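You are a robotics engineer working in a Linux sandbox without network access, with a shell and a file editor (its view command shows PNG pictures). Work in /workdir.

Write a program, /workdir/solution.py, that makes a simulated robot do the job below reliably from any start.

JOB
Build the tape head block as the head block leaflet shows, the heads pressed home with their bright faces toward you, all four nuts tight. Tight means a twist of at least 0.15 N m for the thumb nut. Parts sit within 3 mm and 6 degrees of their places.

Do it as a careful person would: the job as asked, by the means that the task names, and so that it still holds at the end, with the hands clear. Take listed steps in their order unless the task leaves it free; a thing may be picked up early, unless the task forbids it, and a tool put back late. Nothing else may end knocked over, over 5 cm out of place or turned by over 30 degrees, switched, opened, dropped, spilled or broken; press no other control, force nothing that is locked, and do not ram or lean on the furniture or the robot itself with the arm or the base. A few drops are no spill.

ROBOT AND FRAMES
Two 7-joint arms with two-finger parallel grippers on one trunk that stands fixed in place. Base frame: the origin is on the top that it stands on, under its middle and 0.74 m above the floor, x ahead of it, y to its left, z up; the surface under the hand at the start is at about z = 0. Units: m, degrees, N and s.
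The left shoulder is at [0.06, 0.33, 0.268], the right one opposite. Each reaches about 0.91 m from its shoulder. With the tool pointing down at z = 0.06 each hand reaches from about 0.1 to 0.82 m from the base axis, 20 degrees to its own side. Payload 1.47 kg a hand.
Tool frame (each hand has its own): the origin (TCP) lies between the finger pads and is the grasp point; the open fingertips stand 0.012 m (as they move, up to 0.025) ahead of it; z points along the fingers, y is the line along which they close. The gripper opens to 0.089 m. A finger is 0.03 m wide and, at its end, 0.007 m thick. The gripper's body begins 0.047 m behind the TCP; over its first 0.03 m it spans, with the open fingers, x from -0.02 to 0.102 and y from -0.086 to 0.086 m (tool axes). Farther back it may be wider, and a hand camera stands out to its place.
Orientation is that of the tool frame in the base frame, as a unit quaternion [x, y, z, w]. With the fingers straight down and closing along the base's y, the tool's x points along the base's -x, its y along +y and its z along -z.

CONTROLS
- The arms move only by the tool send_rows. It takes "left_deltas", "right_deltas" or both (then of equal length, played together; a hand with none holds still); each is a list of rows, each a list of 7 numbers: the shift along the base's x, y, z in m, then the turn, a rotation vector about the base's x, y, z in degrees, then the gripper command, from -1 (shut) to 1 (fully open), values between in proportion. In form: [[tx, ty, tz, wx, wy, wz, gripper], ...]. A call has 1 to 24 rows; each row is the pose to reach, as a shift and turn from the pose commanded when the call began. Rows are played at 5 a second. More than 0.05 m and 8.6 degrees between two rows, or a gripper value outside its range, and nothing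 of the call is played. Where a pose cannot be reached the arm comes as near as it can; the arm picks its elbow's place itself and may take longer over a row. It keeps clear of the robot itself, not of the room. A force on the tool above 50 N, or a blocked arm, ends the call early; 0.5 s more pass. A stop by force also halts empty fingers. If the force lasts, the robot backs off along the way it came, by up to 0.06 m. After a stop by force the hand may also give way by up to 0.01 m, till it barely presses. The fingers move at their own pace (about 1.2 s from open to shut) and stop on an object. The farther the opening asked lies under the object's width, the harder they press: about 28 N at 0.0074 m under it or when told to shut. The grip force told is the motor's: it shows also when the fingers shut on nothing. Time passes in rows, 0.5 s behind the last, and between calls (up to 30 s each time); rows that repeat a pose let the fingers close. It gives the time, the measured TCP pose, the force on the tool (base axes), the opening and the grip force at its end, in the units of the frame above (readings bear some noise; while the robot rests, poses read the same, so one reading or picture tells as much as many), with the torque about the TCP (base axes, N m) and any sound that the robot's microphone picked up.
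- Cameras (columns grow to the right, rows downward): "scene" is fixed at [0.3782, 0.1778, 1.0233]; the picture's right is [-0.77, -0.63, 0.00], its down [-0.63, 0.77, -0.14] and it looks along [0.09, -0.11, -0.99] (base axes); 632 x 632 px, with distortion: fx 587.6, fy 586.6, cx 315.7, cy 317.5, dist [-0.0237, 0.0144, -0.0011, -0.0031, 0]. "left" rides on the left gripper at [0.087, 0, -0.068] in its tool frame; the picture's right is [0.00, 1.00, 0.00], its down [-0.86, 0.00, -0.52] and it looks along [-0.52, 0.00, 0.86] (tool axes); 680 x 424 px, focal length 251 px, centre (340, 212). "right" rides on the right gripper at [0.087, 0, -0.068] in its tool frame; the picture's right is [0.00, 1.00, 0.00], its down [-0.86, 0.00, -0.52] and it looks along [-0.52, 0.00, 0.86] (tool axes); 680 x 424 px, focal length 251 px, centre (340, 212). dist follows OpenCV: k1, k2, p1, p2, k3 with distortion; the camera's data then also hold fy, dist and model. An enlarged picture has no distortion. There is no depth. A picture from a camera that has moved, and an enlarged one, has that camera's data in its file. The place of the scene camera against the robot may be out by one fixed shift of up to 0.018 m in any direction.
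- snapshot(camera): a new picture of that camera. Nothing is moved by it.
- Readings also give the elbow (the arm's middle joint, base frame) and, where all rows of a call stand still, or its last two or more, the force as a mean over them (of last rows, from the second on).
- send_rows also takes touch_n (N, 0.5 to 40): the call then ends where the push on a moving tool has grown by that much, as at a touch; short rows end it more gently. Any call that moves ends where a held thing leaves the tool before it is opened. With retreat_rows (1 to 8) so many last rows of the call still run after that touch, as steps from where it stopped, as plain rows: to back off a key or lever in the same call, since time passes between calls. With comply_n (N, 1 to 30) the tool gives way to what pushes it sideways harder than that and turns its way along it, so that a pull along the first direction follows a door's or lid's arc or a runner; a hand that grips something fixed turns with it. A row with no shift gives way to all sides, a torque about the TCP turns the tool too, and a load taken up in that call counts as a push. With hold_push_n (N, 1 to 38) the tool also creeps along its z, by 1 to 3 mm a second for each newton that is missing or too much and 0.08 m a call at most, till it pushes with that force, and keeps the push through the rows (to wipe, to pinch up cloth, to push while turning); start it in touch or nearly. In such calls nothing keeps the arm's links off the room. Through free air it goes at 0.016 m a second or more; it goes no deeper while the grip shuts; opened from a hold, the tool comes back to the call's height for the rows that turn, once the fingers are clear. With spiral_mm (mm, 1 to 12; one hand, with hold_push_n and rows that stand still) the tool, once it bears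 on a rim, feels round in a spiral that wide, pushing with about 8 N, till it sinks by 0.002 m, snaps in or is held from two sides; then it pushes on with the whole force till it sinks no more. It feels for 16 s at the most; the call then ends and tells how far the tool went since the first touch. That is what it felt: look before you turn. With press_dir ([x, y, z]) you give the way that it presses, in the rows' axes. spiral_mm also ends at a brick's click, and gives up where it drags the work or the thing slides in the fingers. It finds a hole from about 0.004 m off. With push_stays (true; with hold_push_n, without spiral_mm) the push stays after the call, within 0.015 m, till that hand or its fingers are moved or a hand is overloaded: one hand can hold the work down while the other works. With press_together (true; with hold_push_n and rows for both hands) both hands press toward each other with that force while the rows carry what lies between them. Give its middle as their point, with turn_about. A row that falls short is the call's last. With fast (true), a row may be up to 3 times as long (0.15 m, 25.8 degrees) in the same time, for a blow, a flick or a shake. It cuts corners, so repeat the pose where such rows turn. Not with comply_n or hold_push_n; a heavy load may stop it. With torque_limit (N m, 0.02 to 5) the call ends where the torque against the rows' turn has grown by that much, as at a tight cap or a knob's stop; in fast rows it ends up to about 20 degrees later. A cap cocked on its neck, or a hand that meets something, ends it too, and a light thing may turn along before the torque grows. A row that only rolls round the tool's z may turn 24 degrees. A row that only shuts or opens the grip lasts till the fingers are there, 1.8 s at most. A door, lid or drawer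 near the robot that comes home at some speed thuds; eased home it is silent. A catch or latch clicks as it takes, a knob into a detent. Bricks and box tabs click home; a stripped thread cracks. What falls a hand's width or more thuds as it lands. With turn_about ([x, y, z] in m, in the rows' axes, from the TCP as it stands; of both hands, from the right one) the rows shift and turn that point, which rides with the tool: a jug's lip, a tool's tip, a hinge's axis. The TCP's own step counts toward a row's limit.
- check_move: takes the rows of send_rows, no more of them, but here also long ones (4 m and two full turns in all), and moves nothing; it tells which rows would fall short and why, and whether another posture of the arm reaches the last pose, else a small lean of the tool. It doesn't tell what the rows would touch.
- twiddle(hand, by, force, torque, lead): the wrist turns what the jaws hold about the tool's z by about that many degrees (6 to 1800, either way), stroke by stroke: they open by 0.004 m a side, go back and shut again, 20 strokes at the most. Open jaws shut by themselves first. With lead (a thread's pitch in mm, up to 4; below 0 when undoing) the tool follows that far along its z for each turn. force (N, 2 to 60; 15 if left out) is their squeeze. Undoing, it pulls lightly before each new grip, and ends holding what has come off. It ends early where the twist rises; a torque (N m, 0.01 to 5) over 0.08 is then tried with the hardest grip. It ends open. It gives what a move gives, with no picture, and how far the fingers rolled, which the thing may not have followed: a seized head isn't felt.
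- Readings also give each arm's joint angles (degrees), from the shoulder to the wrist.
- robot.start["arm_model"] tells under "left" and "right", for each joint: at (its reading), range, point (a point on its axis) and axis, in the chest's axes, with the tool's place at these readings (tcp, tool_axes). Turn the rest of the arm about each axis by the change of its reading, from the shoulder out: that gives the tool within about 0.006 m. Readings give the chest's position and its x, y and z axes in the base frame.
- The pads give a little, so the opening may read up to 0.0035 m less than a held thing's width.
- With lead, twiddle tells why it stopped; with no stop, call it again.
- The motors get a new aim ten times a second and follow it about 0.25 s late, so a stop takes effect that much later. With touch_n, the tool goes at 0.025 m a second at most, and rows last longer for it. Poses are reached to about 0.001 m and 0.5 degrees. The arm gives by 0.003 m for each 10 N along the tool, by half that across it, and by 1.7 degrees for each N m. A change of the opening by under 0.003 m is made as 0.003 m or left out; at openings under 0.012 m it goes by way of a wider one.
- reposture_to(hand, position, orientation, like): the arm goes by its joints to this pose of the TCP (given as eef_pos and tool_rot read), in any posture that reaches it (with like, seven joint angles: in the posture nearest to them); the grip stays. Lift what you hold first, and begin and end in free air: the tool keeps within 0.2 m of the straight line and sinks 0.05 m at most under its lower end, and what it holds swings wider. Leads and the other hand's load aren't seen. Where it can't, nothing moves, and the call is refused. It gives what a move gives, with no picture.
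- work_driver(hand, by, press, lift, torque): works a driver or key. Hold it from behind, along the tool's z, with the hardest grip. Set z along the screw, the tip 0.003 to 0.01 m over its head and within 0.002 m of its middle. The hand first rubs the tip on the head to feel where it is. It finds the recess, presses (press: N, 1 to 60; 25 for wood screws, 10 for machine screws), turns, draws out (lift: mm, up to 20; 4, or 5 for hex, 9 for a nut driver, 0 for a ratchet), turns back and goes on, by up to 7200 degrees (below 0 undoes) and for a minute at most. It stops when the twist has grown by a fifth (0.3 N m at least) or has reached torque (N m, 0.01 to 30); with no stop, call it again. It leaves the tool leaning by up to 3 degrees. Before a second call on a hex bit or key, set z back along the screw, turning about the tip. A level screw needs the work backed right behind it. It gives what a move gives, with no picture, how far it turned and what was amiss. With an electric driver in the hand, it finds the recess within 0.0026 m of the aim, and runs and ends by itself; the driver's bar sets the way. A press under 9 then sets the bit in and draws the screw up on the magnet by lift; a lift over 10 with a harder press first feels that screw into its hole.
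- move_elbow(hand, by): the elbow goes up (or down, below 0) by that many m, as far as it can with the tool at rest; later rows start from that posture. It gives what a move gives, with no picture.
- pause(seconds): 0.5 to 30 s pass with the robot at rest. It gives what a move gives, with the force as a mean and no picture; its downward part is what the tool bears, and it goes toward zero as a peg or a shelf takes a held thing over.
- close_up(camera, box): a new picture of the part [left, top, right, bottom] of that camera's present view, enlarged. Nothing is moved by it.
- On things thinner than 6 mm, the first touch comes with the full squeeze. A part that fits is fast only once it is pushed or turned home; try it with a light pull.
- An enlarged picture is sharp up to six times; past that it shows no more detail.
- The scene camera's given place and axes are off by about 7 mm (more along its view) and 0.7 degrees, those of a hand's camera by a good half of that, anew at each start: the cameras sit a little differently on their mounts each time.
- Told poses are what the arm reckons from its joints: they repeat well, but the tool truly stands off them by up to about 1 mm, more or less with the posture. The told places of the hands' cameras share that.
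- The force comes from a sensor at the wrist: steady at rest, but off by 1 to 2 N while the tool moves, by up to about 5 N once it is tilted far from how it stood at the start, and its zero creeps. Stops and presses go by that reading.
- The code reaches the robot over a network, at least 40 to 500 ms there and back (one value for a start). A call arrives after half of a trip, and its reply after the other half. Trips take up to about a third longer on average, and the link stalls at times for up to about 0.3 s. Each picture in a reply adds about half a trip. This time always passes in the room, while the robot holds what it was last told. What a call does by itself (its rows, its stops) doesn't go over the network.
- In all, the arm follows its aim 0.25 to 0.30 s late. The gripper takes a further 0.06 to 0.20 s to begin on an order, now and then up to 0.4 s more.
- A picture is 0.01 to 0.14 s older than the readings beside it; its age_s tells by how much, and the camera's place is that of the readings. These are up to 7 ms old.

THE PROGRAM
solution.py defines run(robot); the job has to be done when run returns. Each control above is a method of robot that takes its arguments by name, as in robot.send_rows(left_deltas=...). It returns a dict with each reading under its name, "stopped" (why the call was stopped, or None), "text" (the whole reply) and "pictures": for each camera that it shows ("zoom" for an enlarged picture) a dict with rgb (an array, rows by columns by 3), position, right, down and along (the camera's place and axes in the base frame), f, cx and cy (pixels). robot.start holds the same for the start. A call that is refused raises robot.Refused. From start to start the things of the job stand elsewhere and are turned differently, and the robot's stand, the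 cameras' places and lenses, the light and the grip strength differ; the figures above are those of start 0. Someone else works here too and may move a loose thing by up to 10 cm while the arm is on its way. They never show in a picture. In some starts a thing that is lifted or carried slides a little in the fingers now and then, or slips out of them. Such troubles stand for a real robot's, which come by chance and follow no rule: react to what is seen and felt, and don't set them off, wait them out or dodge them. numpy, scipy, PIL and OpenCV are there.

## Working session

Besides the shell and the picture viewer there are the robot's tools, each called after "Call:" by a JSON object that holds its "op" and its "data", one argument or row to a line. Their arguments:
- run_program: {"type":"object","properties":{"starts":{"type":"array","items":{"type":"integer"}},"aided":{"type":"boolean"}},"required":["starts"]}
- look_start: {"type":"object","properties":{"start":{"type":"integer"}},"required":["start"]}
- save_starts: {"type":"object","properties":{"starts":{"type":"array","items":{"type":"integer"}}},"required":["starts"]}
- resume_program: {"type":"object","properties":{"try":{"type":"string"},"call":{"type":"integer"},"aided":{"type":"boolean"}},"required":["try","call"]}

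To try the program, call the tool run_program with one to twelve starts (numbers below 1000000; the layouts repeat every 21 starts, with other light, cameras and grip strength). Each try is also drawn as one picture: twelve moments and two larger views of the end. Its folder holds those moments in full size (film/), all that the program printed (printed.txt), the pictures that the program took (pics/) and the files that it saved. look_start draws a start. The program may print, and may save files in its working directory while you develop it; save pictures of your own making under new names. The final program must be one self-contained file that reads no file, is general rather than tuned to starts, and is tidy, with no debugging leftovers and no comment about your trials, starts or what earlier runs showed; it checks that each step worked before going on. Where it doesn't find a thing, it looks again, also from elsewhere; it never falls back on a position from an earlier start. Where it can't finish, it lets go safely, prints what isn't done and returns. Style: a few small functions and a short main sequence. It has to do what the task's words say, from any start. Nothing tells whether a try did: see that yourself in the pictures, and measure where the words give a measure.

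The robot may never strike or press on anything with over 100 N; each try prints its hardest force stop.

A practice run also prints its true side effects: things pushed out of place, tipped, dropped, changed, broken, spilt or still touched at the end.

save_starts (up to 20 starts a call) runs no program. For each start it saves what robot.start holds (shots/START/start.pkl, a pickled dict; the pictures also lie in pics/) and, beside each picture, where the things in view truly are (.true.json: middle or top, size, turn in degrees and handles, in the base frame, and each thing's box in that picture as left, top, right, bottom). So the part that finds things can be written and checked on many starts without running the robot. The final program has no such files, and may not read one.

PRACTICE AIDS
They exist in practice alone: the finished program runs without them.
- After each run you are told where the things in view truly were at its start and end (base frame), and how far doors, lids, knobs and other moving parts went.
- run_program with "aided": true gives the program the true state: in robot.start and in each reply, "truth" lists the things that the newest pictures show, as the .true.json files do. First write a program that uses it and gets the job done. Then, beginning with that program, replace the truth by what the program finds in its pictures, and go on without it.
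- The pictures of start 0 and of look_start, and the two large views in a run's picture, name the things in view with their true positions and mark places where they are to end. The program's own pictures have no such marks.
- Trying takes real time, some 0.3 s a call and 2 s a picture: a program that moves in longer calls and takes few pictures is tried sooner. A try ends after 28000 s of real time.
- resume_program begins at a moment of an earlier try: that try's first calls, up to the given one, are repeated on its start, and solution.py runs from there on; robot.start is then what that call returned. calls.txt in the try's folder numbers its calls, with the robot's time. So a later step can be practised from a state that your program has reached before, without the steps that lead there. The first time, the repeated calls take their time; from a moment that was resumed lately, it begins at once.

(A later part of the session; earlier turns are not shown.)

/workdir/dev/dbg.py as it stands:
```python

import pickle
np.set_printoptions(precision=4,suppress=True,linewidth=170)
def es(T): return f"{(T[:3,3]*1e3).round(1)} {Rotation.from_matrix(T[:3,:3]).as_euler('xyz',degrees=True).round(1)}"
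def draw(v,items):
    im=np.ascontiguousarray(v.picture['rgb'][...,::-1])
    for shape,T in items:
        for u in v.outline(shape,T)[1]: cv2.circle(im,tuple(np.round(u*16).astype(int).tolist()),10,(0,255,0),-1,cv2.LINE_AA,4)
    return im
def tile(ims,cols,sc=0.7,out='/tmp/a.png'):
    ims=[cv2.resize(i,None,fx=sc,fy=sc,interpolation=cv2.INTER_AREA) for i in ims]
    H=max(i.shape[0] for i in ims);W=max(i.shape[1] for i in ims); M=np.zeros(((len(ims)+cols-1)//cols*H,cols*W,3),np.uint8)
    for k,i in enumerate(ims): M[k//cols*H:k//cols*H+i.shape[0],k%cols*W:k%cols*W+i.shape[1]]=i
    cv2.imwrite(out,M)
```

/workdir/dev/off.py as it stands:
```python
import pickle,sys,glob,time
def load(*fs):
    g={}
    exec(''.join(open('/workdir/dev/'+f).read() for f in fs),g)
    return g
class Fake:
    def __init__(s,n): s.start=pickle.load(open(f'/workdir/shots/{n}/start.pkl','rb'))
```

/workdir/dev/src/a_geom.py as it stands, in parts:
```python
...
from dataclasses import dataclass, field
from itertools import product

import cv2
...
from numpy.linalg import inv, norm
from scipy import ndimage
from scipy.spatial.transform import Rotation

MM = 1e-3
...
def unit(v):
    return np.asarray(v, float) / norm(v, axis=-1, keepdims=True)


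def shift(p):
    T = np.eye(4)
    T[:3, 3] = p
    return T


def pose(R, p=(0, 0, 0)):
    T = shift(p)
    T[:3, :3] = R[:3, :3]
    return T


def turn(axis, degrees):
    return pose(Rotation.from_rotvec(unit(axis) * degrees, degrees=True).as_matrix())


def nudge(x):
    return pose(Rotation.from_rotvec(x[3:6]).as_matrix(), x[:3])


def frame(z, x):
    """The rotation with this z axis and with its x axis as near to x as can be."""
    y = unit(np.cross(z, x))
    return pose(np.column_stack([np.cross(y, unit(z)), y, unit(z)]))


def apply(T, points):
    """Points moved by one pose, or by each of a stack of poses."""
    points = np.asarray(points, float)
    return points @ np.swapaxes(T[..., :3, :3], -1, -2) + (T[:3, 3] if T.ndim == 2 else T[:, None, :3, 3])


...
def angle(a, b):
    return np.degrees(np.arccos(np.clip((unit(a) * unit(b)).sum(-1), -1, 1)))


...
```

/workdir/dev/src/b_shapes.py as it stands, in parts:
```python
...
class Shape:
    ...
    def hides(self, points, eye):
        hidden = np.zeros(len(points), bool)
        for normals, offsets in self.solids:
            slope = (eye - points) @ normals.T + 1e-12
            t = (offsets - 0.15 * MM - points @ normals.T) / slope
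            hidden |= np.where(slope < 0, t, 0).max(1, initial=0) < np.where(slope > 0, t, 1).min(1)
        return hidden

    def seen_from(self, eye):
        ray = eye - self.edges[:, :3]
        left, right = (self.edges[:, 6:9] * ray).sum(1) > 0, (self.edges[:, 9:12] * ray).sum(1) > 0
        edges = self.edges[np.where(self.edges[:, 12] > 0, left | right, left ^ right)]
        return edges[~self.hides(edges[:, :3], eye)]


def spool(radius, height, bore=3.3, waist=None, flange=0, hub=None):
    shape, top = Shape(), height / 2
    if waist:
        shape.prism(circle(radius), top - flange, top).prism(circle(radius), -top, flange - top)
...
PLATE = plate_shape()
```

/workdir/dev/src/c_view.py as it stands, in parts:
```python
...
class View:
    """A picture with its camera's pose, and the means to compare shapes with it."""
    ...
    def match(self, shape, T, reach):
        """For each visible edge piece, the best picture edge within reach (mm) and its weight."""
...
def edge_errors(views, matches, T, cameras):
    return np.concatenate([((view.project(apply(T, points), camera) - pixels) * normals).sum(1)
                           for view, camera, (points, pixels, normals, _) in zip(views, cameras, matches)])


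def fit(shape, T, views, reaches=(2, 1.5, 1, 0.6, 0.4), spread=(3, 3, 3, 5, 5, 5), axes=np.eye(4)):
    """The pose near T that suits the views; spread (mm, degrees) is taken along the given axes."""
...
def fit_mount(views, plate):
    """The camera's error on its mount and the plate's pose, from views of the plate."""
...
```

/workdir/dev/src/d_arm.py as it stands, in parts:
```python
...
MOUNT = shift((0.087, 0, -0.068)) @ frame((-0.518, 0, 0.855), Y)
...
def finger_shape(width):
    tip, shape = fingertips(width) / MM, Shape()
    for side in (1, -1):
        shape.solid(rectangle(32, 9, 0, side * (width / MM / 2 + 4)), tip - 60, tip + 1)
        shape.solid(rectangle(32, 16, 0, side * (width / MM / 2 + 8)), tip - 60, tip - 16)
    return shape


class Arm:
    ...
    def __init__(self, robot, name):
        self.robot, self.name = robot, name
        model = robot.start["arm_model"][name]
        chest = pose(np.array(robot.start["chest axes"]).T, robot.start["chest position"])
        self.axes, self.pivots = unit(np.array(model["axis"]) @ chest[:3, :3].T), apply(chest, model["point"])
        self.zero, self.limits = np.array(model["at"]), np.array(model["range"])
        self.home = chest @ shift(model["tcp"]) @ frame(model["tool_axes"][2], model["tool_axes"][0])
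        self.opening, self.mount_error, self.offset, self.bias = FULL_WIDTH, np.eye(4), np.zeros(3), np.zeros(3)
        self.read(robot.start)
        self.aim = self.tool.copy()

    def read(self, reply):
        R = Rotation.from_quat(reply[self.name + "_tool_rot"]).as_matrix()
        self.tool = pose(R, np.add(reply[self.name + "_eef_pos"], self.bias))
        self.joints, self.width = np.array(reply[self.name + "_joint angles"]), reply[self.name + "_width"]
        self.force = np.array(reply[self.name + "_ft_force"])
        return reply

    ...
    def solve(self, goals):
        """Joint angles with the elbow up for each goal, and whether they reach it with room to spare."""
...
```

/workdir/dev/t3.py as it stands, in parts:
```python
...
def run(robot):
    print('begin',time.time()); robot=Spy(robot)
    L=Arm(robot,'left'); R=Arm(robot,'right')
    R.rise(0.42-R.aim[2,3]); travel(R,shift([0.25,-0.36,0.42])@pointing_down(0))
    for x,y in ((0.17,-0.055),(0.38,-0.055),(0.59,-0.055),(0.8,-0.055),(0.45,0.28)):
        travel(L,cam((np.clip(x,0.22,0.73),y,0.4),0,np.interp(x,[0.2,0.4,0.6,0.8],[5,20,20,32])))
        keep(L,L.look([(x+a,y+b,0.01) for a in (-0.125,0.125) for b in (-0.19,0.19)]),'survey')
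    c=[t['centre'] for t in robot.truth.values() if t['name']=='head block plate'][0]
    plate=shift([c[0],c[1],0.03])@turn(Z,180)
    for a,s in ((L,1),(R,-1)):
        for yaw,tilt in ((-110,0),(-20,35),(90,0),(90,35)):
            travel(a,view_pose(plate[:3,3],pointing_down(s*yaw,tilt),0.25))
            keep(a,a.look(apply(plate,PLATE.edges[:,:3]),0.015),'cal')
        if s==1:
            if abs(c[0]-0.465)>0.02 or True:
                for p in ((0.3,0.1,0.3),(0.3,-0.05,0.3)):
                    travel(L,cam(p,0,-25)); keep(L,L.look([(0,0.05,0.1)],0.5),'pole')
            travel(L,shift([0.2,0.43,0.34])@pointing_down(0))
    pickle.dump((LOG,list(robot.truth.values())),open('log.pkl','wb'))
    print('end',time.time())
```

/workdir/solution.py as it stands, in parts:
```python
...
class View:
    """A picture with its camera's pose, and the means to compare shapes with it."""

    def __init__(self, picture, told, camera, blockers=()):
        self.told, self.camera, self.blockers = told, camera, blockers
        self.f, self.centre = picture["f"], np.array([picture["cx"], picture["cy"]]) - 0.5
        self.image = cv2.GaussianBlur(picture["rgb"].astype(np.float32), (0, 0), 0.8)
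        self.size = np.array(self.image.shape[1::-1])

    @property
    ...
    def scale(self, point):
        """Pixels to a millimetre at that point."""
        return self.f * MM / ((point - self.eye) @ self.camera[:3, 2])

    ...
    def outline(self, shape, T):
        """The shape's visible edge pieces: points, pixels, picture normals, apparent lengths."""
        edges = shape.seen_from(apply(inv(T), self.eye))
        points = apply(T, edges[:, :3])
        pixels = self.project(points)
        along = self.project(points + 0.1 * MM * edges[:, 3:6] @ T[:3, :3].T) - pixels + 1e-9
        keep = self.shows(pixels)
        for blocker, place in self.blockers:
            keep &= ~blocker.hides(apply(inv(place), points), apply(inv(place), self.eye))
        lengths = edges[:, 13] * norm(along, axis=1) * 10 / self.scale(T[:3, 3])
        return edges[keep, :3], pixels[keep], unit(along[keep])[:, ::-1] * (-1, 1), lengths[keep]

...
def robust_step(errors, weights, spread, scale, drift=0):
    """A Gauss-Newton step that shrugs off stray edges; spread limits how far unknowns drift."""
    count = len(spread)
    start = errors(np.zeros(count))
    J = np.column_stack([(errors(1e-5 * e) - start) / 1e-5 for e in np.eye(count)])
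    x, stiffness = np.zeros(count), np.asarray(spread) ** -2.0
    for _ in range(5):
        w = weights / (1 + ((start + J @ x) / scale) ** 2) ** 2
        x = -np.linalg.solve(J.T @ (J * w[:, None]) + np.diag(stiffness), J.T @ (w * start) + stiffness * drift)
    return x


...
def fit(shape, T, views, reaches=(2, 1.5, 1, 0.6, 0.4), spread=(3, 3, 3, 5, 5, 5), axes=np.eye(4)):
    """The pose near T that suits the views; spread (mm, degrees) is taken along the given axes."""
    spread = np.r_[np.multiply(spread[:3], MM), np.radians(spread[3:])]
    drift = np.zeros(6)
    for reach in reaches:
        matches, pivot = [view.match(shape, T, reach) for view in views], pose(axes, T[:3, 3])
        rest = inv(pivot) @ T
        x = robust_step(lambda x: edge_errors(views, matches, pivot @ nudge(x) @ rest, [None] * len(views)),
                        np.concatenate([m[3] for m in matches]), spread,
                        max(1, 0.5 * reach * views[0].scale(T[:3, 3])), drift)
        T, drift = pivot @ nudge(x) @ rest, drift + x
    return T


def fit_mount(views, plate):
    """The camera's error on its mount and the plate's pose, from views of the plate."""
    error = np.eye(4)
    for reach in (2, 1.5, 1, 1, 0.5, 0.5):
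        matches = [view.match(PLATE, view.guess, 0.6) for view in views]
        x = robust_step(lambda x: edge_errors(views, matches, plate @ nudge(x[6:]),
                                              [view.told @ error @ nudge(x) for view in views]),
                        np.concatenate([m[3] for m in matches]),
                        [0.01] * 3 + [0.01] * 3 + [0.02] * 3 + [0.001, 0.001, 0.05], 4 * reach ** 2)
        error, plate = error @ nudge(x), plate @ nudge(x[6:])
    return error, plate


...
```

```bash
cd /workdir/dev; cat > k2.py <<'E'
from off import *
globals().update(load('src/a_geom.py','src/b_shapes.py','src/c_view.py','src/d_arm.py','dbg.py'))
LOG,truth=pickle.load(open(glob.glob('../runs/*_start106/log.pkl')[0],'rb'))
tile([l['picture']['rgb'][...,::-1] for l in LOG if l['tag'] in('survey','pole')][:7],2,0.9)
E
python3 k2.py
```

```text
(no output)
```

View /tmp/a.png

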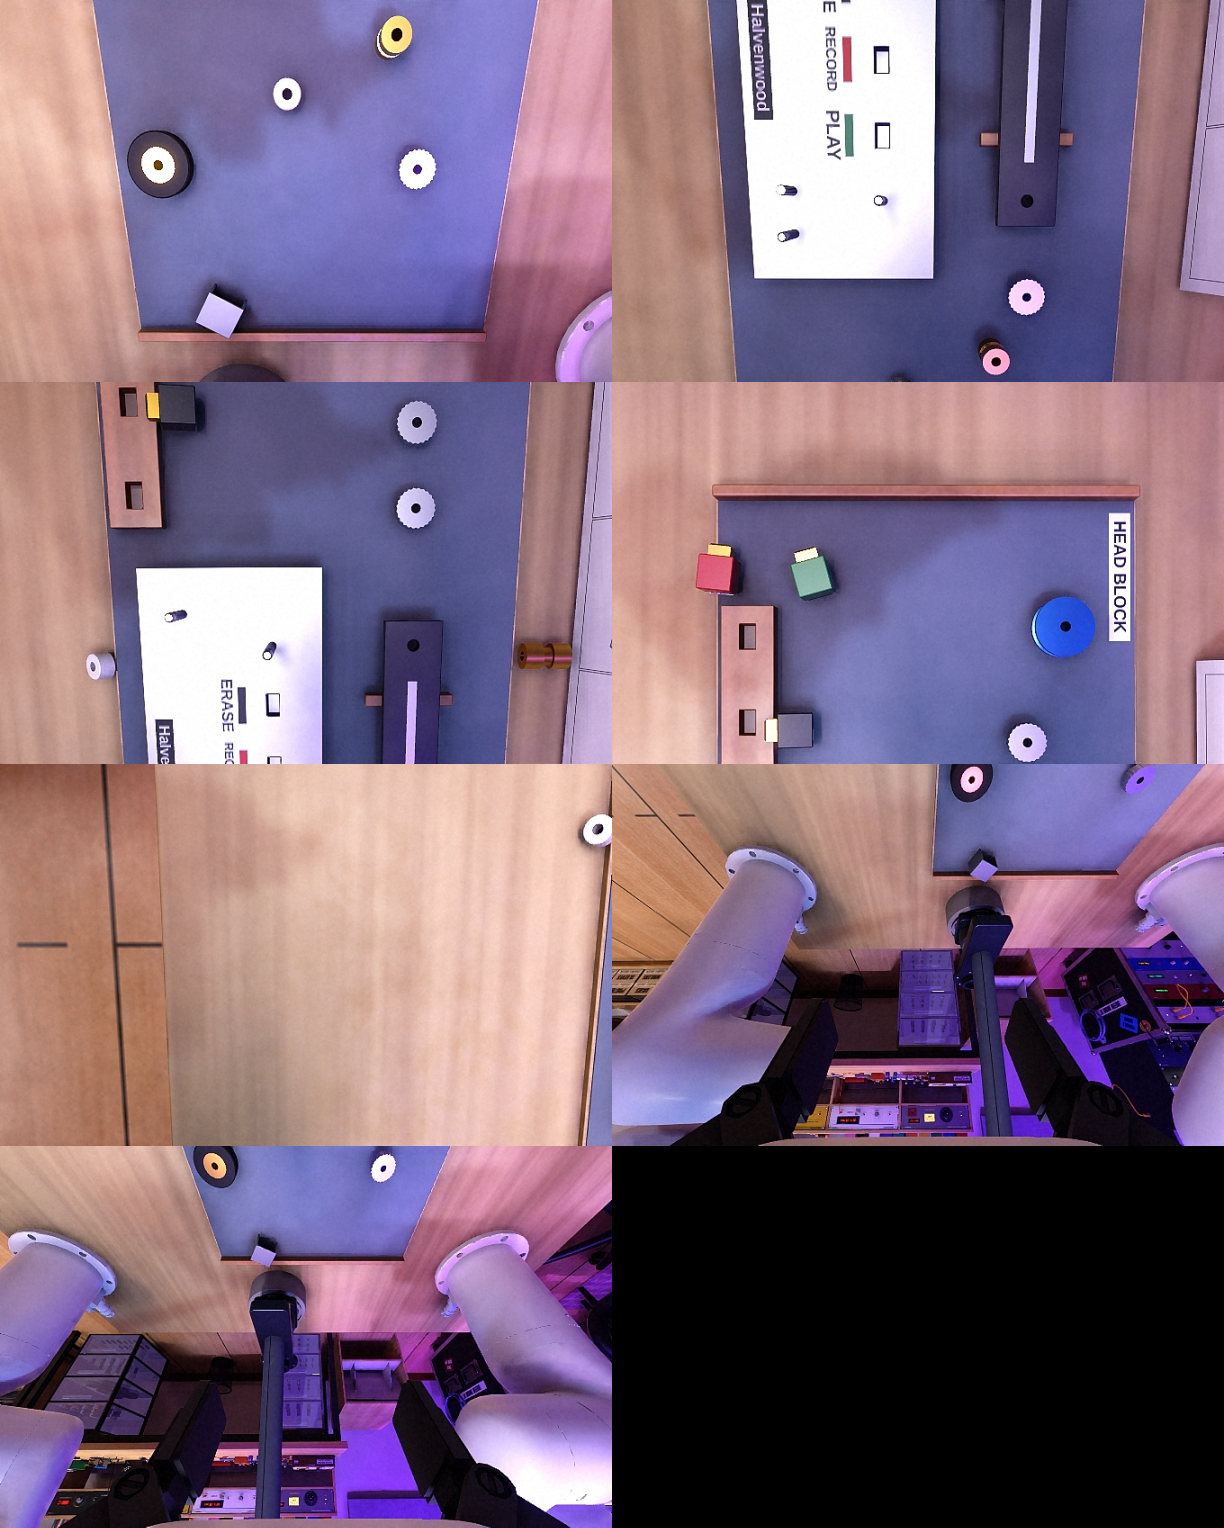

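```bash
cd /workdir/dev; cat > cache.py <<'E'
from off import *
globals().update(load('src/a_geom.py','src/b_shapes.py','src/c_view.py','src/d_arm.py','dbg.py'))
out={}
for s in range(105,126):
    LOG,truth=pickle.load(open(glob.glob(f'../runs/*_start{s}/log.pkl')[0],'rb'))
    c=[t['centre'] for t in truth if t['name']=='head block plate'][0]
    res={}
    for arm in ('left','right'):
        plate=shift([c[0],c[1],0.03])@turn(Z,180); V=[]
        for l in LOG:
            if l['tag']=='cal' and l['arm']==arm:
                p=l['picture']; told=shift(p['position'])@frame(p['along'],p['right'])
                v=View(p,told,told,[(finger_shape(l['width']),told@inv(MOUNT))]); v.guess=fit(PLATE,plate,[v],(8,8,5,3,2,1,1,.5),(20,20,20,1,1,3)); V.append(v)
        err,plate=fit_mount(V,plate); res[arm]=(err,plate)
        r=[np.abs(edge_errors([v],[v.match(PLATE,v.guess,.6)],plate,[v.told@err])) for v in V]
        print(s,arm,'mount',es(err),'plate',es(plate),np.round([np.median(x) for x in r],2))
    out[s]=res
pickle.dump(out,open('calib.pkl','wb'))
E
python3 cache.py
```

```text
105 left mount [-0.  10.2  3.1] [2.1 0.5 0.8] plate [464.3  -6.3  29.1] [ -1.9   0.  179.4] [1.28 0.68 0.17 0.11]
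105 right mount [ 2.1 -0.9  3.3] [-0.2 -0.4 -0.5] plate [464.5  -5.1  30.3] [   0.1    0.1 -180. ] [0.1  0.07 0.09 0.11]
106 left mount [-3.2 -0.2 -2.2] [-0.3  0.4  0.2] plate [466.1  -4.9  29. ] [ -0.1   0.1 179.8] [0.14 0.14 0.16 0.23]
106 right mount [1.9 1.8 7.4] [-0.4 -0.3 -0.1] plate [465.1  -6.2  33.2] [  -4.5    0.1 -179.8] [2.26 0.49 0.26 1.07]
107 left mount [ 2.9 10.  -1.8] [1.8 0.2 0.1] plate [466.2  -4.3  29. ] [ -1.9   0.  179.9] [3.02 0.72 0.23 0.13]
107 right mount [-2.4  3.1  2.5] [ 0.1 -0.1  0.2] plate [466.6  -5.9  30.2] [  -0.1    0.2 -179.8] [0.15 0.25 0.14 0.14]
108 left mount [-4.  -1.1 -3.7] [-0.  -0.1 -0.3] plate [464.5  -4.5  28.3] [   0.1   -0.  -179.4] [0.1  0.18 0.14 0.23]
108 right mount [-2.3  6.3  4.9] [ 2.   0.8 -0.4] plate [466.8  -3.7  30. ] [   1.8   -0.1 -179.5] [0.88 0.54 0.11 0.24]
109 left mount [-5.  -3.2  1.2] [-0.2  0.  -0.4] plate [465.1  -3.1  28.2] [   0.1    0.  -179.8] [0.1  0.14 0.15 0.22]
109 right mount [0.5 3.1 5.9] [-0.1 -0.1  0.4] plate [465.5  -4.9  29.9] [  0.1   0.1 179.8] [0.18 0.17 0.12 0.2 ]
110 left mount [-2.4  0.5  4.4] [-0.1 -0.2  0. ] plate [464.8  -4.8  28.4] [  0.    0.1 179.9] [0.09 0.17 0.17 0.07]
110 right mount [-4.7 -0.6 -6.3] [-0.2  0.  -0. ] plate [465.1  -4.5  30.1] [   0.     0.  -179.7] [0.17 0.2  0.13 0.11]
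111 left mount [ 0.6 -1.7 -2.9] [-0.1  0.3  0. ] plate [466.4  -5.7  29.6] [  0.1   0.  179.9] [0.11 0.14 0.16 0.19]
111 right mount [-0.3  5.3 -5.5] [ 0.1 -0.1  0.6] plate [464.7  -5.6  30.4] [ -0.6  -0.  179.6] [0.2  0.14 0.58 0.27]
112 left mount [-2.5  2.5 -1.5] [0.2 0.  0.8] plate [464.3  -5.3  29.2] [ -0.2   0.1 179. ] [0.17 0.16 0.16 0.14]
112 right mount [-5.2  7.3 -0.5] [ 2.   0.6 -0.5] plate [465.7  -4.6  29.1] [   1.8   -0.1 -179.3] [0.53 0.49 0.12 0.49]
113 left mount [-0.1  2.5  2. ] [0.6 0.1 0.3] plate [466.1  -5.   29.1] [  0.1   0.  179.7] [0.12 0.24 0.17 0.11]
113 right mount [-4.9  7.9 -8.8] [1.9 0.2 0.4] plate [466.6  -4.8  30.2] [  1.7  -0.2 179.8] [0.56 0.53 0.14 0.3 ]
114 left mount [1.9 8.4 1.8] [ 1.6  0.1 -0.1] plate [466.4  -5.5  28.5] [ -1.7   0.1 179.8] [1.53 0.69 0.15 0.08]
114 right mount [9.9 5.6 2. ] [ 2.9 -2.   0.1] plate [463.9  -6.2  19.7] [  1.9   1.8 179.8] [1.43 5.   1.66 0.14]
115 left mount [-5.3 13.5  6.1] [ 2.7  1.  -2. ] plate [465.9  -6.1  27.4] [  -2.4   -0.3 -177.8] [1.05 0.92 0.16 0.28]
115 right mount [-1.   0.5 -1.2] [ 0.4 -0.  -0.4] plate [464.8  -6.3  29.3] [   0.1   -0.  -179.7] [0.14 0.26 0.1  0.14]
116 left mount [ 0.4 10.9 -7.3] [ 2.4  0.1 -0.7] plate [463.9  -4.9  29. ] [  -2.2   -0.1 -179.8] [1.06 0.79 0.17 0.09]
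116 right mount [-0.1  0.8  9.7] [-0.1  0.4  0.1] plate [464.8  -4.3  29.6] [ -0.1   0.1 179.5] [0.11 0.1  0.11 0.38]
117 left mount [ 0.3 10.5  2.8] [2.3 0.2 0.5] plate [513.   -6.3  28.9] [ -2.    0.  179.9] [1.33 0.74 0.17 0.1 ]
117 right mount [ 2.   5.3 -0.7] [0.6 0.1 0.3] plate [515.5  -6.4  30.1] [ -0.6  -0.1 179.5] [0.19 0.14 1.28 0.36]
118 left mount [-2.7  9.  -5.5] [1.9 0.1 0.3] plate [463.6  -5.6  28.8] [ -2.    0.1 179.7] [1.18 0.61 0.19 0.08]
118 right mount [ 0.3 -1.1  2.1] [ 0.2 -0.2 -0. ] plate [463.5  -4.6  30.4] [  0.1  -0.  179.8] [0.15 0.12 0.09 0.17]
119 left mount [-0.9 -1.3  3.5] [-0.2 -0.2 -0.3] plate [466.   -4.1  29. ] [   0.     0.1 -179.7] [0.1  0.11 0.14 0.13]
119 right mount [1.1 1.1 6. ] [ 0.2  0.2 -0.4] plate [466.   -5.3  30.2] [  -0.     0.1 -179.7] [0.1  0.1  0.11 0.22]
120 left mount [ 0.2  0.9 -0.6] [-0.1 -0.2  0.2] plate [463.7  -5.2  28.6] [  -0.1    0.1 -179.9] [0.13 0.11 0.16 0.1 ]
120 right mount [ 2.9  3.7 -6.9] [ 0.6 -0.1  0.2] plate [465.   -4.3  29.9] [  -0.1    0.  -180. ] [0.19 0.2  0.13 0.17]
121 left mount [-0.9 -3.3  0.9] [-0.3 -0.3 -0.2] plate [463.6  -6.3  29. ] [   0.1    0.  -179.9] [0.07 0.15 0.15 0.13]
121 right mount [-0.3 -2.1  2.7] [ 0.  -0.   0.4] plate [464.6  -4.2  29.4] [  0.    0.  179.6] [0.13 0.18 0.11 0.13]
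122 left mount [-1.9 -2.1 -1.2] [-0.1  0.1 -0.6] plate [466.6  -5.2  29.5] [   0.     0.1 -179.6] [0.12 0.15 0.24 0.09]
122 right mount [2.2 4.9 6.6] [ 0.6 -0.3 -0.3] plate [465.4  -5.4  30.6] [  -0.1    0.1 -179.9] [0.1  0.19 0.12 0.35]
123 left mount [-3.4  0.5  5.8] [ 0.1  0.7 -0.2] plate [466.   -6.6  29. ] [   0.2    0.  -179.8] [0.1  0.19 0.14 0.13]
123 right mount [-3.6 -1.6  0.7] [-0.4 -0.3  0.4] plate [464.3  -5.2  30.1] [ -0.1  -0.  179.4] [0.08 0.11 0.1  0.19]
124 left mount [-6.4  3.5  6.8] [ 1.8  1.5 -2.5] plate [468.2  -4.7  24.4] [   1.6   -0.2 -177.8] [0.07 0.24 1.1  1.07]
124 right mount [0.6 2.1 1.7] [-0.1 -0.3  0.6] plate [464.4  -5.6  30.5] [ -0.5  -0.1 179.1] [0.18 0.11 0.68 0.24]
125 left mount [-0.7  2.4  1.5] [ 1.1  0.5 -1.3] plate [465.2  -6.1  27.6] [   1.2    0.1 -178.6] [0.15 0.16 4.39 0.45]
125 right mount [ 0.2  5.1 -1.5] [0.6 0.1 1.1] plate [464.8  -5.5  30. ] [ -0.5   0.1 179.1] [0.21 0.12 1.34 0.25]
```

```bash
cd /workdir/dev; cat > k2.py <<'E'
from off import *
globals().update(load('src/a_geom.py','src/b_shapes.py','src/c_view.py','src/d_arm.py','dbg.py'))
LOG,truth=pickle.load(open(glob.glob('../runs/*_start107/log.pkl')[0],'rb'))
ims=[]
for l in [l for l in LOG if l['tag']=='cal'][:4]:
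    p=l['picture']; told=shift(p['position'])@frame(p['along'],p['right']); v=View(p,told,told); v.picture=p
    T=fit(PLATE,shift([.465,-.005,.03])@turn(Z,180),[v],(8,8,5,3,2,1,1,.5),(20,20,20,1,1,3)); print(es(T)); ims.append(draw(v,[(PLATE,T)]))
tile(ims,2,0.9)
E
python3 k2.py
```

```text
[461.7  -9.9  36.4] [ -0.2  -0.1 180. ]
[471.1  -1.3  27.6] [  0.    0.2 180. ]
[462.3  -3.6  25.8] [ -0.   -0.  179.9]
[462.4  -1.9  27.3] [ -0.1  -0.1 179.9]
```

View /tmp/a.png

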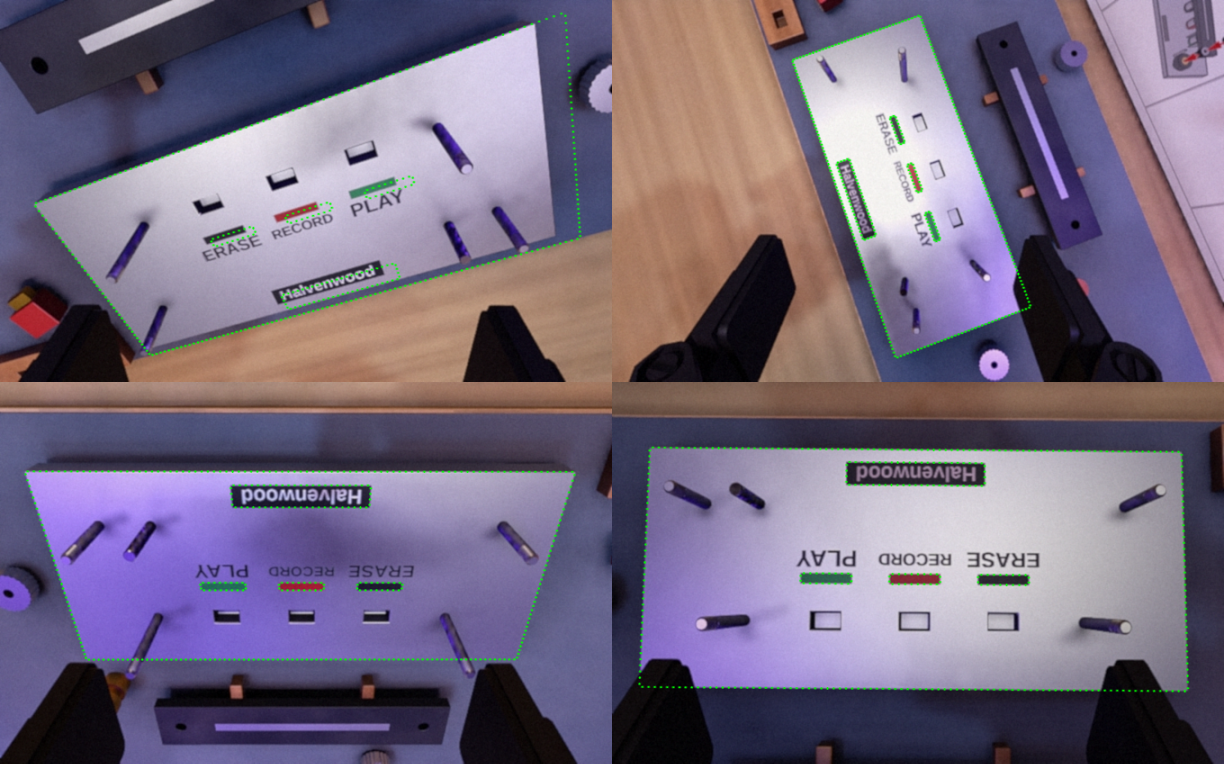

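```bash
cd /workdir/dev; python3 - <<'E'
s=open('src/a_geom.py').read()
s=s.replace("from scipy import ndimage\n","from scipy import ndimage, sparse\n").replace("from itertools import product\n","from functools import cache, cached_property\nfrom itertools import product\n")
open('src/a_geom.py','w').write(s)
s=open('src/b_shapes.py').read()
s=s.replace('''        return edges[~self.hides(edges[:, :3], eye)]
''','''        return edges[~self.hides(edges[:, :3], eye)]

    @cache
    def seen_along(self, direction):
        return self.seen_from(0.3 * unit(direction))
''')
open('src/b_shapes.py','w').write(s)
E
cat > src/c_view.py <<'E'


# ---------------------------------------------------------------- pictures

BINS, BORDER, CHANCE = 8, 40, 0.35


def contrast(step, brightness):
    return np.tanh(step / (6 + 0.1 * brightness))


class View:
    """A picture with its camera's pose, and the means to compare shapes with it."""

    def __init__(self, picture, told, camera, focus, blockers=()):
        self.told, self.camera, self.focus, self.blockers = told, camera, focus, list(blockers)
        self.f, self.centre = picture["f"], np.array([picture["cx"], picture["cy"]]) - 0.5
        self.image = cv2.GaussianBlur(picture["rgb"].astype(np.float32), (0, 0), 0.8)
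        self.size = np.array(self.image.shape[1::-1])

    @property
    def eye(self):
        return self.camera[:3, 3]

    def project(self, points, camera=None):
        local = apply(inv(self.camera if camera is None else camera), points)
        return self.f * local[..., :2] / local[..., 2:] + self.centre

    def scale(self, point):
        """Pixels to a millimetre at that point."""
        return self.f * MM / ((point - self.eye) @ self.camera[:3, 2])

    def shows(self, pixels, margin=3):
        return ((pixels > margin) & (pixels < self.size - 1 - margin)).all(-1)

    def sample(self, pixels):
        pixels = pixels.astype(np.float32)
        return cv2.remap(self.image, pixels[..., 0], pixels[..., 1], cv2.INTER_LINEAR,
                         borderMode=cv2.BORDER_REPLICATE)

    def colour(self, shape, T):
        corners = self.project(apply(T, 0.85 * shape.corners[0])).astype(np.int32)
        mask = cv2.fillConvexPoly(np.zeros(self.size[::-1], np.uint8), cv2.convexHull(corners), 1)
        return np.median(self.image[mask > 0], axis=0) if mask.any() else np.zeros(3)

    def outline(self, shape, T):
        """The shape's visible edge pieces: points, pixels, picture normals, apparent lengths."""
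        edges = shape.seen_from(apply(inv(T), self.eye))
        points = apply(T, edges[:, :3])
        pixels = self.project(points)
        along = self.project(points + 0.1 * MM * edges[:, 3:6] @ T[:3, :3].T) - pixels + 1e-9
        keep = self.shows(pixels)
        for blocker, place in self.blockers:
            keep &= ~blocker.hides(apply(inv(place), points), apply(inv(place), self.eye))
        lengths = edges[:, 13] * norm(along, axis=1) * 10 / self.scale(T[:3, 3])
        return edges[keep, :3], pixels[keep], unit(along[keep])[:, ::-1] * (-1, 1), lengths[keep]

    def match(self, shape, T, reach):
        """For each visible edge piece: the best picture edge within reach (mm), its merit, its length."""
        points, pixels, normals, lengths = self.outline(shape, T)
        if not len(points):
            return points, pixels, normals, lengths, lengths
        reach = max(1.3, reach * self.scale(T[:3, 3]))
        steps = np.arange(-int(reach) - 3, int(reach) + 4)
        lines = pixels[:, None] + steps[:, None] * normals[:, None]
        profile = sum(self.sample(lines + side * normals[:, None, ::-1] * (1, -1)) for side in (-2, 0, 2)) / 3
        slope = norm(profile[:, 2:] - profile[:, :-2], axis=2)
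        peaks = (slope[:, 1:-1] >= slope[:, :-2]) & (slope[:, 1:-1] > slope[:, 2:])
        merit = peaks * contrast(slope[:, 1:-1], profile[:, 2:-2].mean(2)) * np.exp(-0.7 * (steps[2:-2] / reach) ** 2)
        rows, best = np.arange(len(points)), merit.argmax(1)
        a, b, c = (slope[rows, best + i] for i in range(3))
        offset = steps[best + 2] + np.clip(0.5 * (a - c) / np.minimum(a - 2 * b + c, -1e-6), -0.5, 0.5)
        return points, pixels + offset[:, None] * normals, normals, merit[rows, best], lengths

    @cached_property
    def edge_maps(self):
        """Coarse maps of edge evidence, one for each edge direction, and their cell size in pixels."""
        shrink = max(1.0, 0.5 * self.scale(self.focus))
        image = cv2.resize(self.image, None, fx=1 / shrink, fy=1 / shrink, interpolation=cv2.INTER_AREA)
        gx, gy = (cv2.Sobel(image, cv2.CV_32F, dx, 1 - dx) / 4 for dx in (1, 0))
        tensor = ((gx + 1j * gy) ** 2).sum(2)
        step, heading = np.sqrt(np.abs(tensor)), np.angle(tensor) / 2
        strength = contrast(step, image.mean(2)) * (step > 0.8 * cv2.dilate(step, np.ones((3, 3))))
        maps = [cv2.dilate(strength * np.cos(heading - k * np.pi / BINS) ** 8, np.ones((3, 3))) for k in range(BINS)]
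        maps = [cv2.resize(cv2.GaussianBlur(m, (0, 0), 0.8), None, fx=0.5, fy=0.5, interpolation=cv2.INTER_AREA)
                for m in maps]
        return np.pad(np.array(maps) - CHANCE, [(0, 0)] + [(BORDER, BORDER)] * 2), 2 * shrink

    def evidence(self, shape, poses, offsets):
        """A rough score, in mm of edge borne out, for each pose moved by each offset."""
        (maps, cell), middle = self.edge_maps, poses[0, :3, 3]
        eyes = np.einsum("nji,nj->ni", poses[:, :3, :3], self.eye - poses[:, :3, 3])
        seen = [shape.seen_along(tuple(d)) for d in np.rint(7 * unit(eyes)).tolist()]
        edges, rows = np.vstack(seen), np.repeat(np.arange(len(poses)), [len(s) for s in seen])
        points, tangents = np.einsum("nij,nkj->kni", poses[rows, :3, :3], edges[:, :6].reshape(-1, 2, 3))
        pixels = self.project(points + poses[rows, :3, 3])
        along = self.project(points + poses[rows, :3, 3] + MM * tangents) - pixels
        bins = np.rint(np.arctan2(along[:, 0], -along[:, 1]) * BINS / np.pi).astype(int) % BINS
        u, v = np.rint((pixels + 0.5) / cell - 0.5 + BORDER).astype(int).T
        cells, columns = np.unique(np.ravel_multi_index((bins, v, u), maps.shape, mode="clip"), return_inverse=True)
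        moves = np.rint((self.project(middle + offsets) - self.project(middle)) / cell) @ (1, maps.shape[2])
        moves, which = np.unique(moves.astype(int), return_inverse=True)
        lengths = edges[:, 13] * norm(along, axis=1) / self.scale(middle)
        table = sparse.csr_matrix((lengths.astype(np.float32), (rows, columns)), (len(poses), len(cells)))
        return (table @ maps.take(cells[:, None] + moves, mode="clip"))[:, which]


def lattice(reach, step, heights=(0,)):
    """Offsets on a grid given in mm."""
    line = np.arange(-int(reach / step), int(reach / step) + 1) * step
    return np.array(list(product(line, line, heights))) * MM


def search(shape, poses, views, offsets):
    """Each pose at its best offset, and its rough score there."""
    scores = sum(view.evidence(shape, poses, offsets) for view in views) / len(views)
    poses = poses.copy()
    poses[:, :3, 3] += offsets[scores.argmax(1)]
    return poses, scores.max(1)


def agreement(shape, T, views):
    """How much of the shape's edge the views bear out closely: in mm above chance, and as a share."""
    merit, lengths = np.hstack([view.match(shape, T, 0.6)[3:] for view in views])
    return (merit - CHANCE) @ lengths / len(views), merit @ lengths / (lengths.sum() + 1)


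def robust_step(errors, matches, spread, scale, drift=0):
    """A Gauss-Newton step that shrugs off stray edges; spread limits how far unknowns drift."""
    count, weights = len(spread), np.concatenate([m[3] * m[4] / 2 for m in matches])
    start = errors(np.zeros(count))
    J = np.column_stack([(errors(1e-5 * e) - start) / 1e-5 for e in np.eye(count)])
    x, stiffness = np.zeros(count), np.asarray(spread) ** -2.0
    for _ in range(5):
        w = weights / (1 + ((start + J @ x) / scale) ** 2) ** 2
        x = -np.linalg.solve(J.T @ (J * w[:, None]) + np.diag(stiffness), J.T @ (w * start) + stiffness * drift)
    return x


def edge_errors(views, matches, T, cameras):
    return np.concatenate([((view.project(apply(T, points), camera) - pixels) * normals).sum(1)
                           for view, camera, (points, pixels, normals, *_) in zip(views, cameras, matches)])


def fit(shape, T, views, spread=(3, 3, 3, 5, 5, 5), reaches=(1.5, 1, 0.6, 0.4), axes=np.eye(4)):
    """The pose near T that suits the views; spread (mm, degrees) is taken along the given axes."""
    spread = np.r_[np.multiply(spread[:3], MM), np.radians(spread[3:])]
    drift = np.zeros(6)
    for reach in reaches:
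        matches, pivot = [view.match(shape, T, reach) for view in views], pose(axes, T[:3, 3])
        rest = inv(pivot) @ T
        x = robust_step(lambda x: edge_errors(views, matches, pivot @ nudge(x) @ rest, [None] * len(views)),
                        matches, spread, max(1, 0.5 * reach * views[0].scale(T[:3, 3])), drift)
        T, drift = pivot @ nudge(x) @ rest, drift + x
    return T


def fit_plate(view, guess):
    """The plate's pose in one view, from a guess that may be out by a centimetre or two."""
    poses = np.array([shift(dz * MM * Z) @ guess @ turn(Z, yaw)
                      for dz, yaw in product(range(-18, 19, 2), np.arange(-3, 3.1, 0.75))])
    poses, scores = search(PLATE, poses, [view], lattice(24, 1))
    return fit(PLATE, poses[scores.argmax()], [view], (5, 5, 5, 1, 1, 1), (1.5, 1.5, 1, 1, 0.5))


def fit_mount(views, plate):
    """The camera's error on its mount and the plate's pose, from views of the plate."""
    error, matches = np.eye(4), [view.match(PLATE, fit_plate(view, plate), 0.6) for view in views]
    for scale in (30, 10, 4, 2, 1, 1):
        x = robust_step(lambda x: edge_errors(views, matches, plate @ nudge(x[6:]),
                                              [view.told @ error @ nudge(x) for view in views]),
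                        matches, [0.01] * 3 + [0.01] * 3 + [0.02] * 3 + [0.001, 0.001, 0.05], scale)
        error, plate = error @ nudge(x), plate @ nudge(x[6:])
    return error, plate
E
cat > cache.py <<'E'
from off import *
globals().update(load('src/a_geom.py','src/b_shapes.py','src/c_view.py','src/d_arm.py','dbg.py'))
out={}
for s in range(105,126):
    LOG,truth=pickle.load(open(glob.glob(f'../runs/*_start{s}/log.pkl')[0],'rb'))
    c=[t['centre'] for t in truth if t['name']=='head block plate'][0]
    res={}; line=f'{s}'
    for arm in ('left','right'):
        plate=shift([c[0],c[1],0.03])@turn(Z,180); V=[]; t=time.time()
        for l in LOG:
            if l['tag']=='cal' and l['arm']==arm:
                p=l['picture']; told=shift(p['position'])@frame(p['along'],p['right'])
                V.append(View(p,told,told,plate[:3,3],[(finger_shape(l['width']),told@inv(MOUNT))]))
        err,plate=fit_mount(V,plate); res[arm]=(err,plate)
        for v in V: v.camera=v.told@err
        line+=f' | {es(plate)} {np.round([agreement(PLATE,plate,[v])[1] for v in V],2)}'
    print(line,round(time.time()-t,1))
    out[s]=res
pickle.dump(out,open('calib.pkl','wb'))
E
python3 cache.py
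```

```text
105 | [465.   -6.6  29.1] [  0.1  -0.  179.5] [0.94 1.   0.97 0.99] | [464.5  -5.1  30.3] [   0.1    0.1 -180. ] [0.98 1.   0.99 0.98] 1.6
106 | [466.1  -4.9  29. ] [ -0.1   0.1 179.8] [0.97 0.99 0.95 0.98] | [465.4  -4.8  29.8] [  0.   -0.1 179.6] [0.82 0.98 0.83 0.95] 1.6
107 | [466.8  -4.6  29.1] [   0.    -0.  -179.8] [0.98 0.98 0.93 1.  ] | [466.6  -5.9  30.2] [  -0.1    0.2 -179.8] [0.94 0.99 0.99 0.99] 1.4
108 | [464.5  -4.5  28.3] [   0.1   -0.  -179.4] [0.99 0.96 0.97 0.95] | [465.7  -5.   29.9] [   0.1    0.1 -179.7] [0.97 1.   0.95 0.97] 1.7
109 | [465.1  -3.1  28.2] [   0.1    0.  -179.8] [0.99 0.97 0.94 0.99] | [465.6  -5.1  29.4] [ -0.4   0.1 179.6] [0.97 0.99 0.64 0.92] 1.7
110 | [464.8  -4.8  28.4] [  0.    0.1 179.9] [0.98 1.   0.93 1.  ] | [465.1  -4.5  30.1] [   0.     0.  -179.7] [0.97 1.   0.98 0.98] 1.5
111 | [466.4  -5.7  29.6] [  0.1   0.  179.9] [0.98 0.98 0.96 0.99] | [464.6  -5.7  29.7] [   0.1   -0.  -179.9] [0.97 1.   0.99 0.97] 1.7
112 | [464.3  -5.3  29.2] [ -0.2   0.1 179. ] [0.92 0.98 0.96 0.99] | [464.9  -5.9  29. ] [   0.3    0.1 -179.1] [0.92 0.95 0.98 0.96] 1.5
113 | [466.1  -5.   29.1] [  0.1   0.  179.7] [0.98 1.   0.92 0.99] | [465.4  -6.1  30. ] [ -0.    0.  179.9] [0.97 1.   1.   0.98] 1.6
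114 | [467.   -5.8  28.6] [  0.1   0.1 179.8] [0.98 0.98 0.97 1.  ] | [465.1  -6.2  29.7] [  -0.3   -0.1 -179.6] [0.8  1.   0.92 0.98] 1.4
115 | [467.2  -6.6  27.6] [   0.2   -0.  -179.3] [0.98 0.9  0.95 0.65] | [464.8  -6.3  29.3] [   0.1   -0.  -179.7] [0.93 1.   0.98 0.97] 1.7
116 | [464.5  -5.4  29. ] [   0.1   -0.  -179.8] [0.97 1.   0.96 1.  ] | [466.1  -3.1  29.8] [   1.6   -0.  -179.9] [0.52 0.68 0.87 0.94] 1.6
117 | [513.3  -6.7  28.7] [  0.1  -0.1 179.9] [0.88 1.   0.96 0.99] | [515.4  -6.5  29. ] [   0.3   -0.1 -179.5] [0.94 1.   0.94 0.98] 1.4
118 | [464.3  -6.   28.9] [  0.1  -0.  179.9] [0.99 1.   0.98 0.99] | [463.5  -4.6  30.4] [  0.1  -0.  179.8] [0.95 0.95 0.99 0.98] 1.5
119 | [466.   -4.1  29. ] [   0.     0.1 -179.7] [0.98 1.   0.93 1.  ] | [466.   -5.3  30.2] [  -0.     0.1 -179.7] [0.97 1.   0.99 0.96] 1.6
120 | [463.7  -5.2  28.6] [  -0.1    0.1 -179.9] [0.97 0.99 0.96 1.  ] | [465.   -4.3  29.9] [  -0.1    0.  -180. ] [0.95 0.97 0.94 0.97] 1.5
121 | [463.6  -6.3  29. ] [   0.1   -0.  -179.9] [0.99 1.   0.96 0.99] | [464.6  -4.2  29.4] [  0.    0.  179.6] [0.97 1.   0.98 0.97] 1.7
122 | [466.6  -5.2  29.5] [   0.     0.1 -179.6] [0.96 1.   0.91 1.  ] | [466.2  -4.4  30.5] [  0.9  -0.2 178.4] [0.45 0.73 0.75 0.91] 1.5
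123 | [466.   -6.6  29. ] [   0.2    0.  -179.8] [0.98 0.99 0.97 0.98] | [464.3  -5.2  30.1] [ -0.1  -0.  179.4] [0.98 1.   0.98 0.96] 1.7
124 | [465.5  -6.1  28.4] [  0.   -0.1 179.7] [0.98 0.99 0.94 0.98] | [464.4  -5.6  29.9] [ -0.   -0.1 179.3] [0.96 1.   0.98 0.97] 1.5
125 | [464.3  -6.6  29.1] [  0.1   0.  179.8] [0.98 1.   0.95 1.  ] | [464.8  -5.6  29.4] [  0.2   0.  180. ] [0.97 0.99 0.99 0.98] 1.7
```

```bash
cd /workdir/dev; cat > k2.py <<'E'
from off import *
globals().update(load('src/a_geom.py','src/b_shapes.py','src/c_view.py','src/d_arm.py','dbg.py'))
ims=[]
for s,arm,ks in ((116,'right',(0,1)),(122,'right',(0,2)),(115,'left',(3,)),(109,'right',(2,))):
  LOG,truth=pickle.load(open(glob.glob(f'../runs/*_start{s}/log.pkl')[0],'rb'))
  for k in ks:
    l=[l for l in LOG if l['tag']=='cal' and l['arm']==arm][k]
    P=shift([.465,-.005,.03])@turn(Z,180)
    p=l['picture']; told=shift(p['position'])@frame(p['along'],p['right']); v=View(p,told,told,P[:3,3]); v.picture=p
    T=fit_plate(v,P); print(es(T),agreement(PLATE,T,[v])); ims.append(draw(v,[(PLATE,T)]))
tile(ims,2,0.9)
E
python3 k2.py
```

```text
[461.1   6.9  47.9] [  0.6  -0.  179.5] (np.float64(138.9539540161198), np.float64(0.47511312918456905))
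[464.7  -3.   39.6] [ -0.5  -0.  179.6] (np.float64(711.4884888796117), np.float64(0.985062633378508))
[457.2   7.5  48.8] [ -3.4   0.5 180. ] (np.float64(267.9643672387654), np.float64(0.5937766962195689))
[470.1 -20.   50. ] [  3.7  -0.1 180. ] (np.float64(275.1416599020019), np.float64(0.6176961831927941))
[465.7  -4.6  32.5] [ -0.   -0.3 179.9] (np.float64(672.1678646023009), np.float64(0.9505620239508108))
[464.8 -17.4  42. ] [   1.3    0.1 -179.9] (np.float64(208.9651470468897), np.float64(0.5416227557408614))
```

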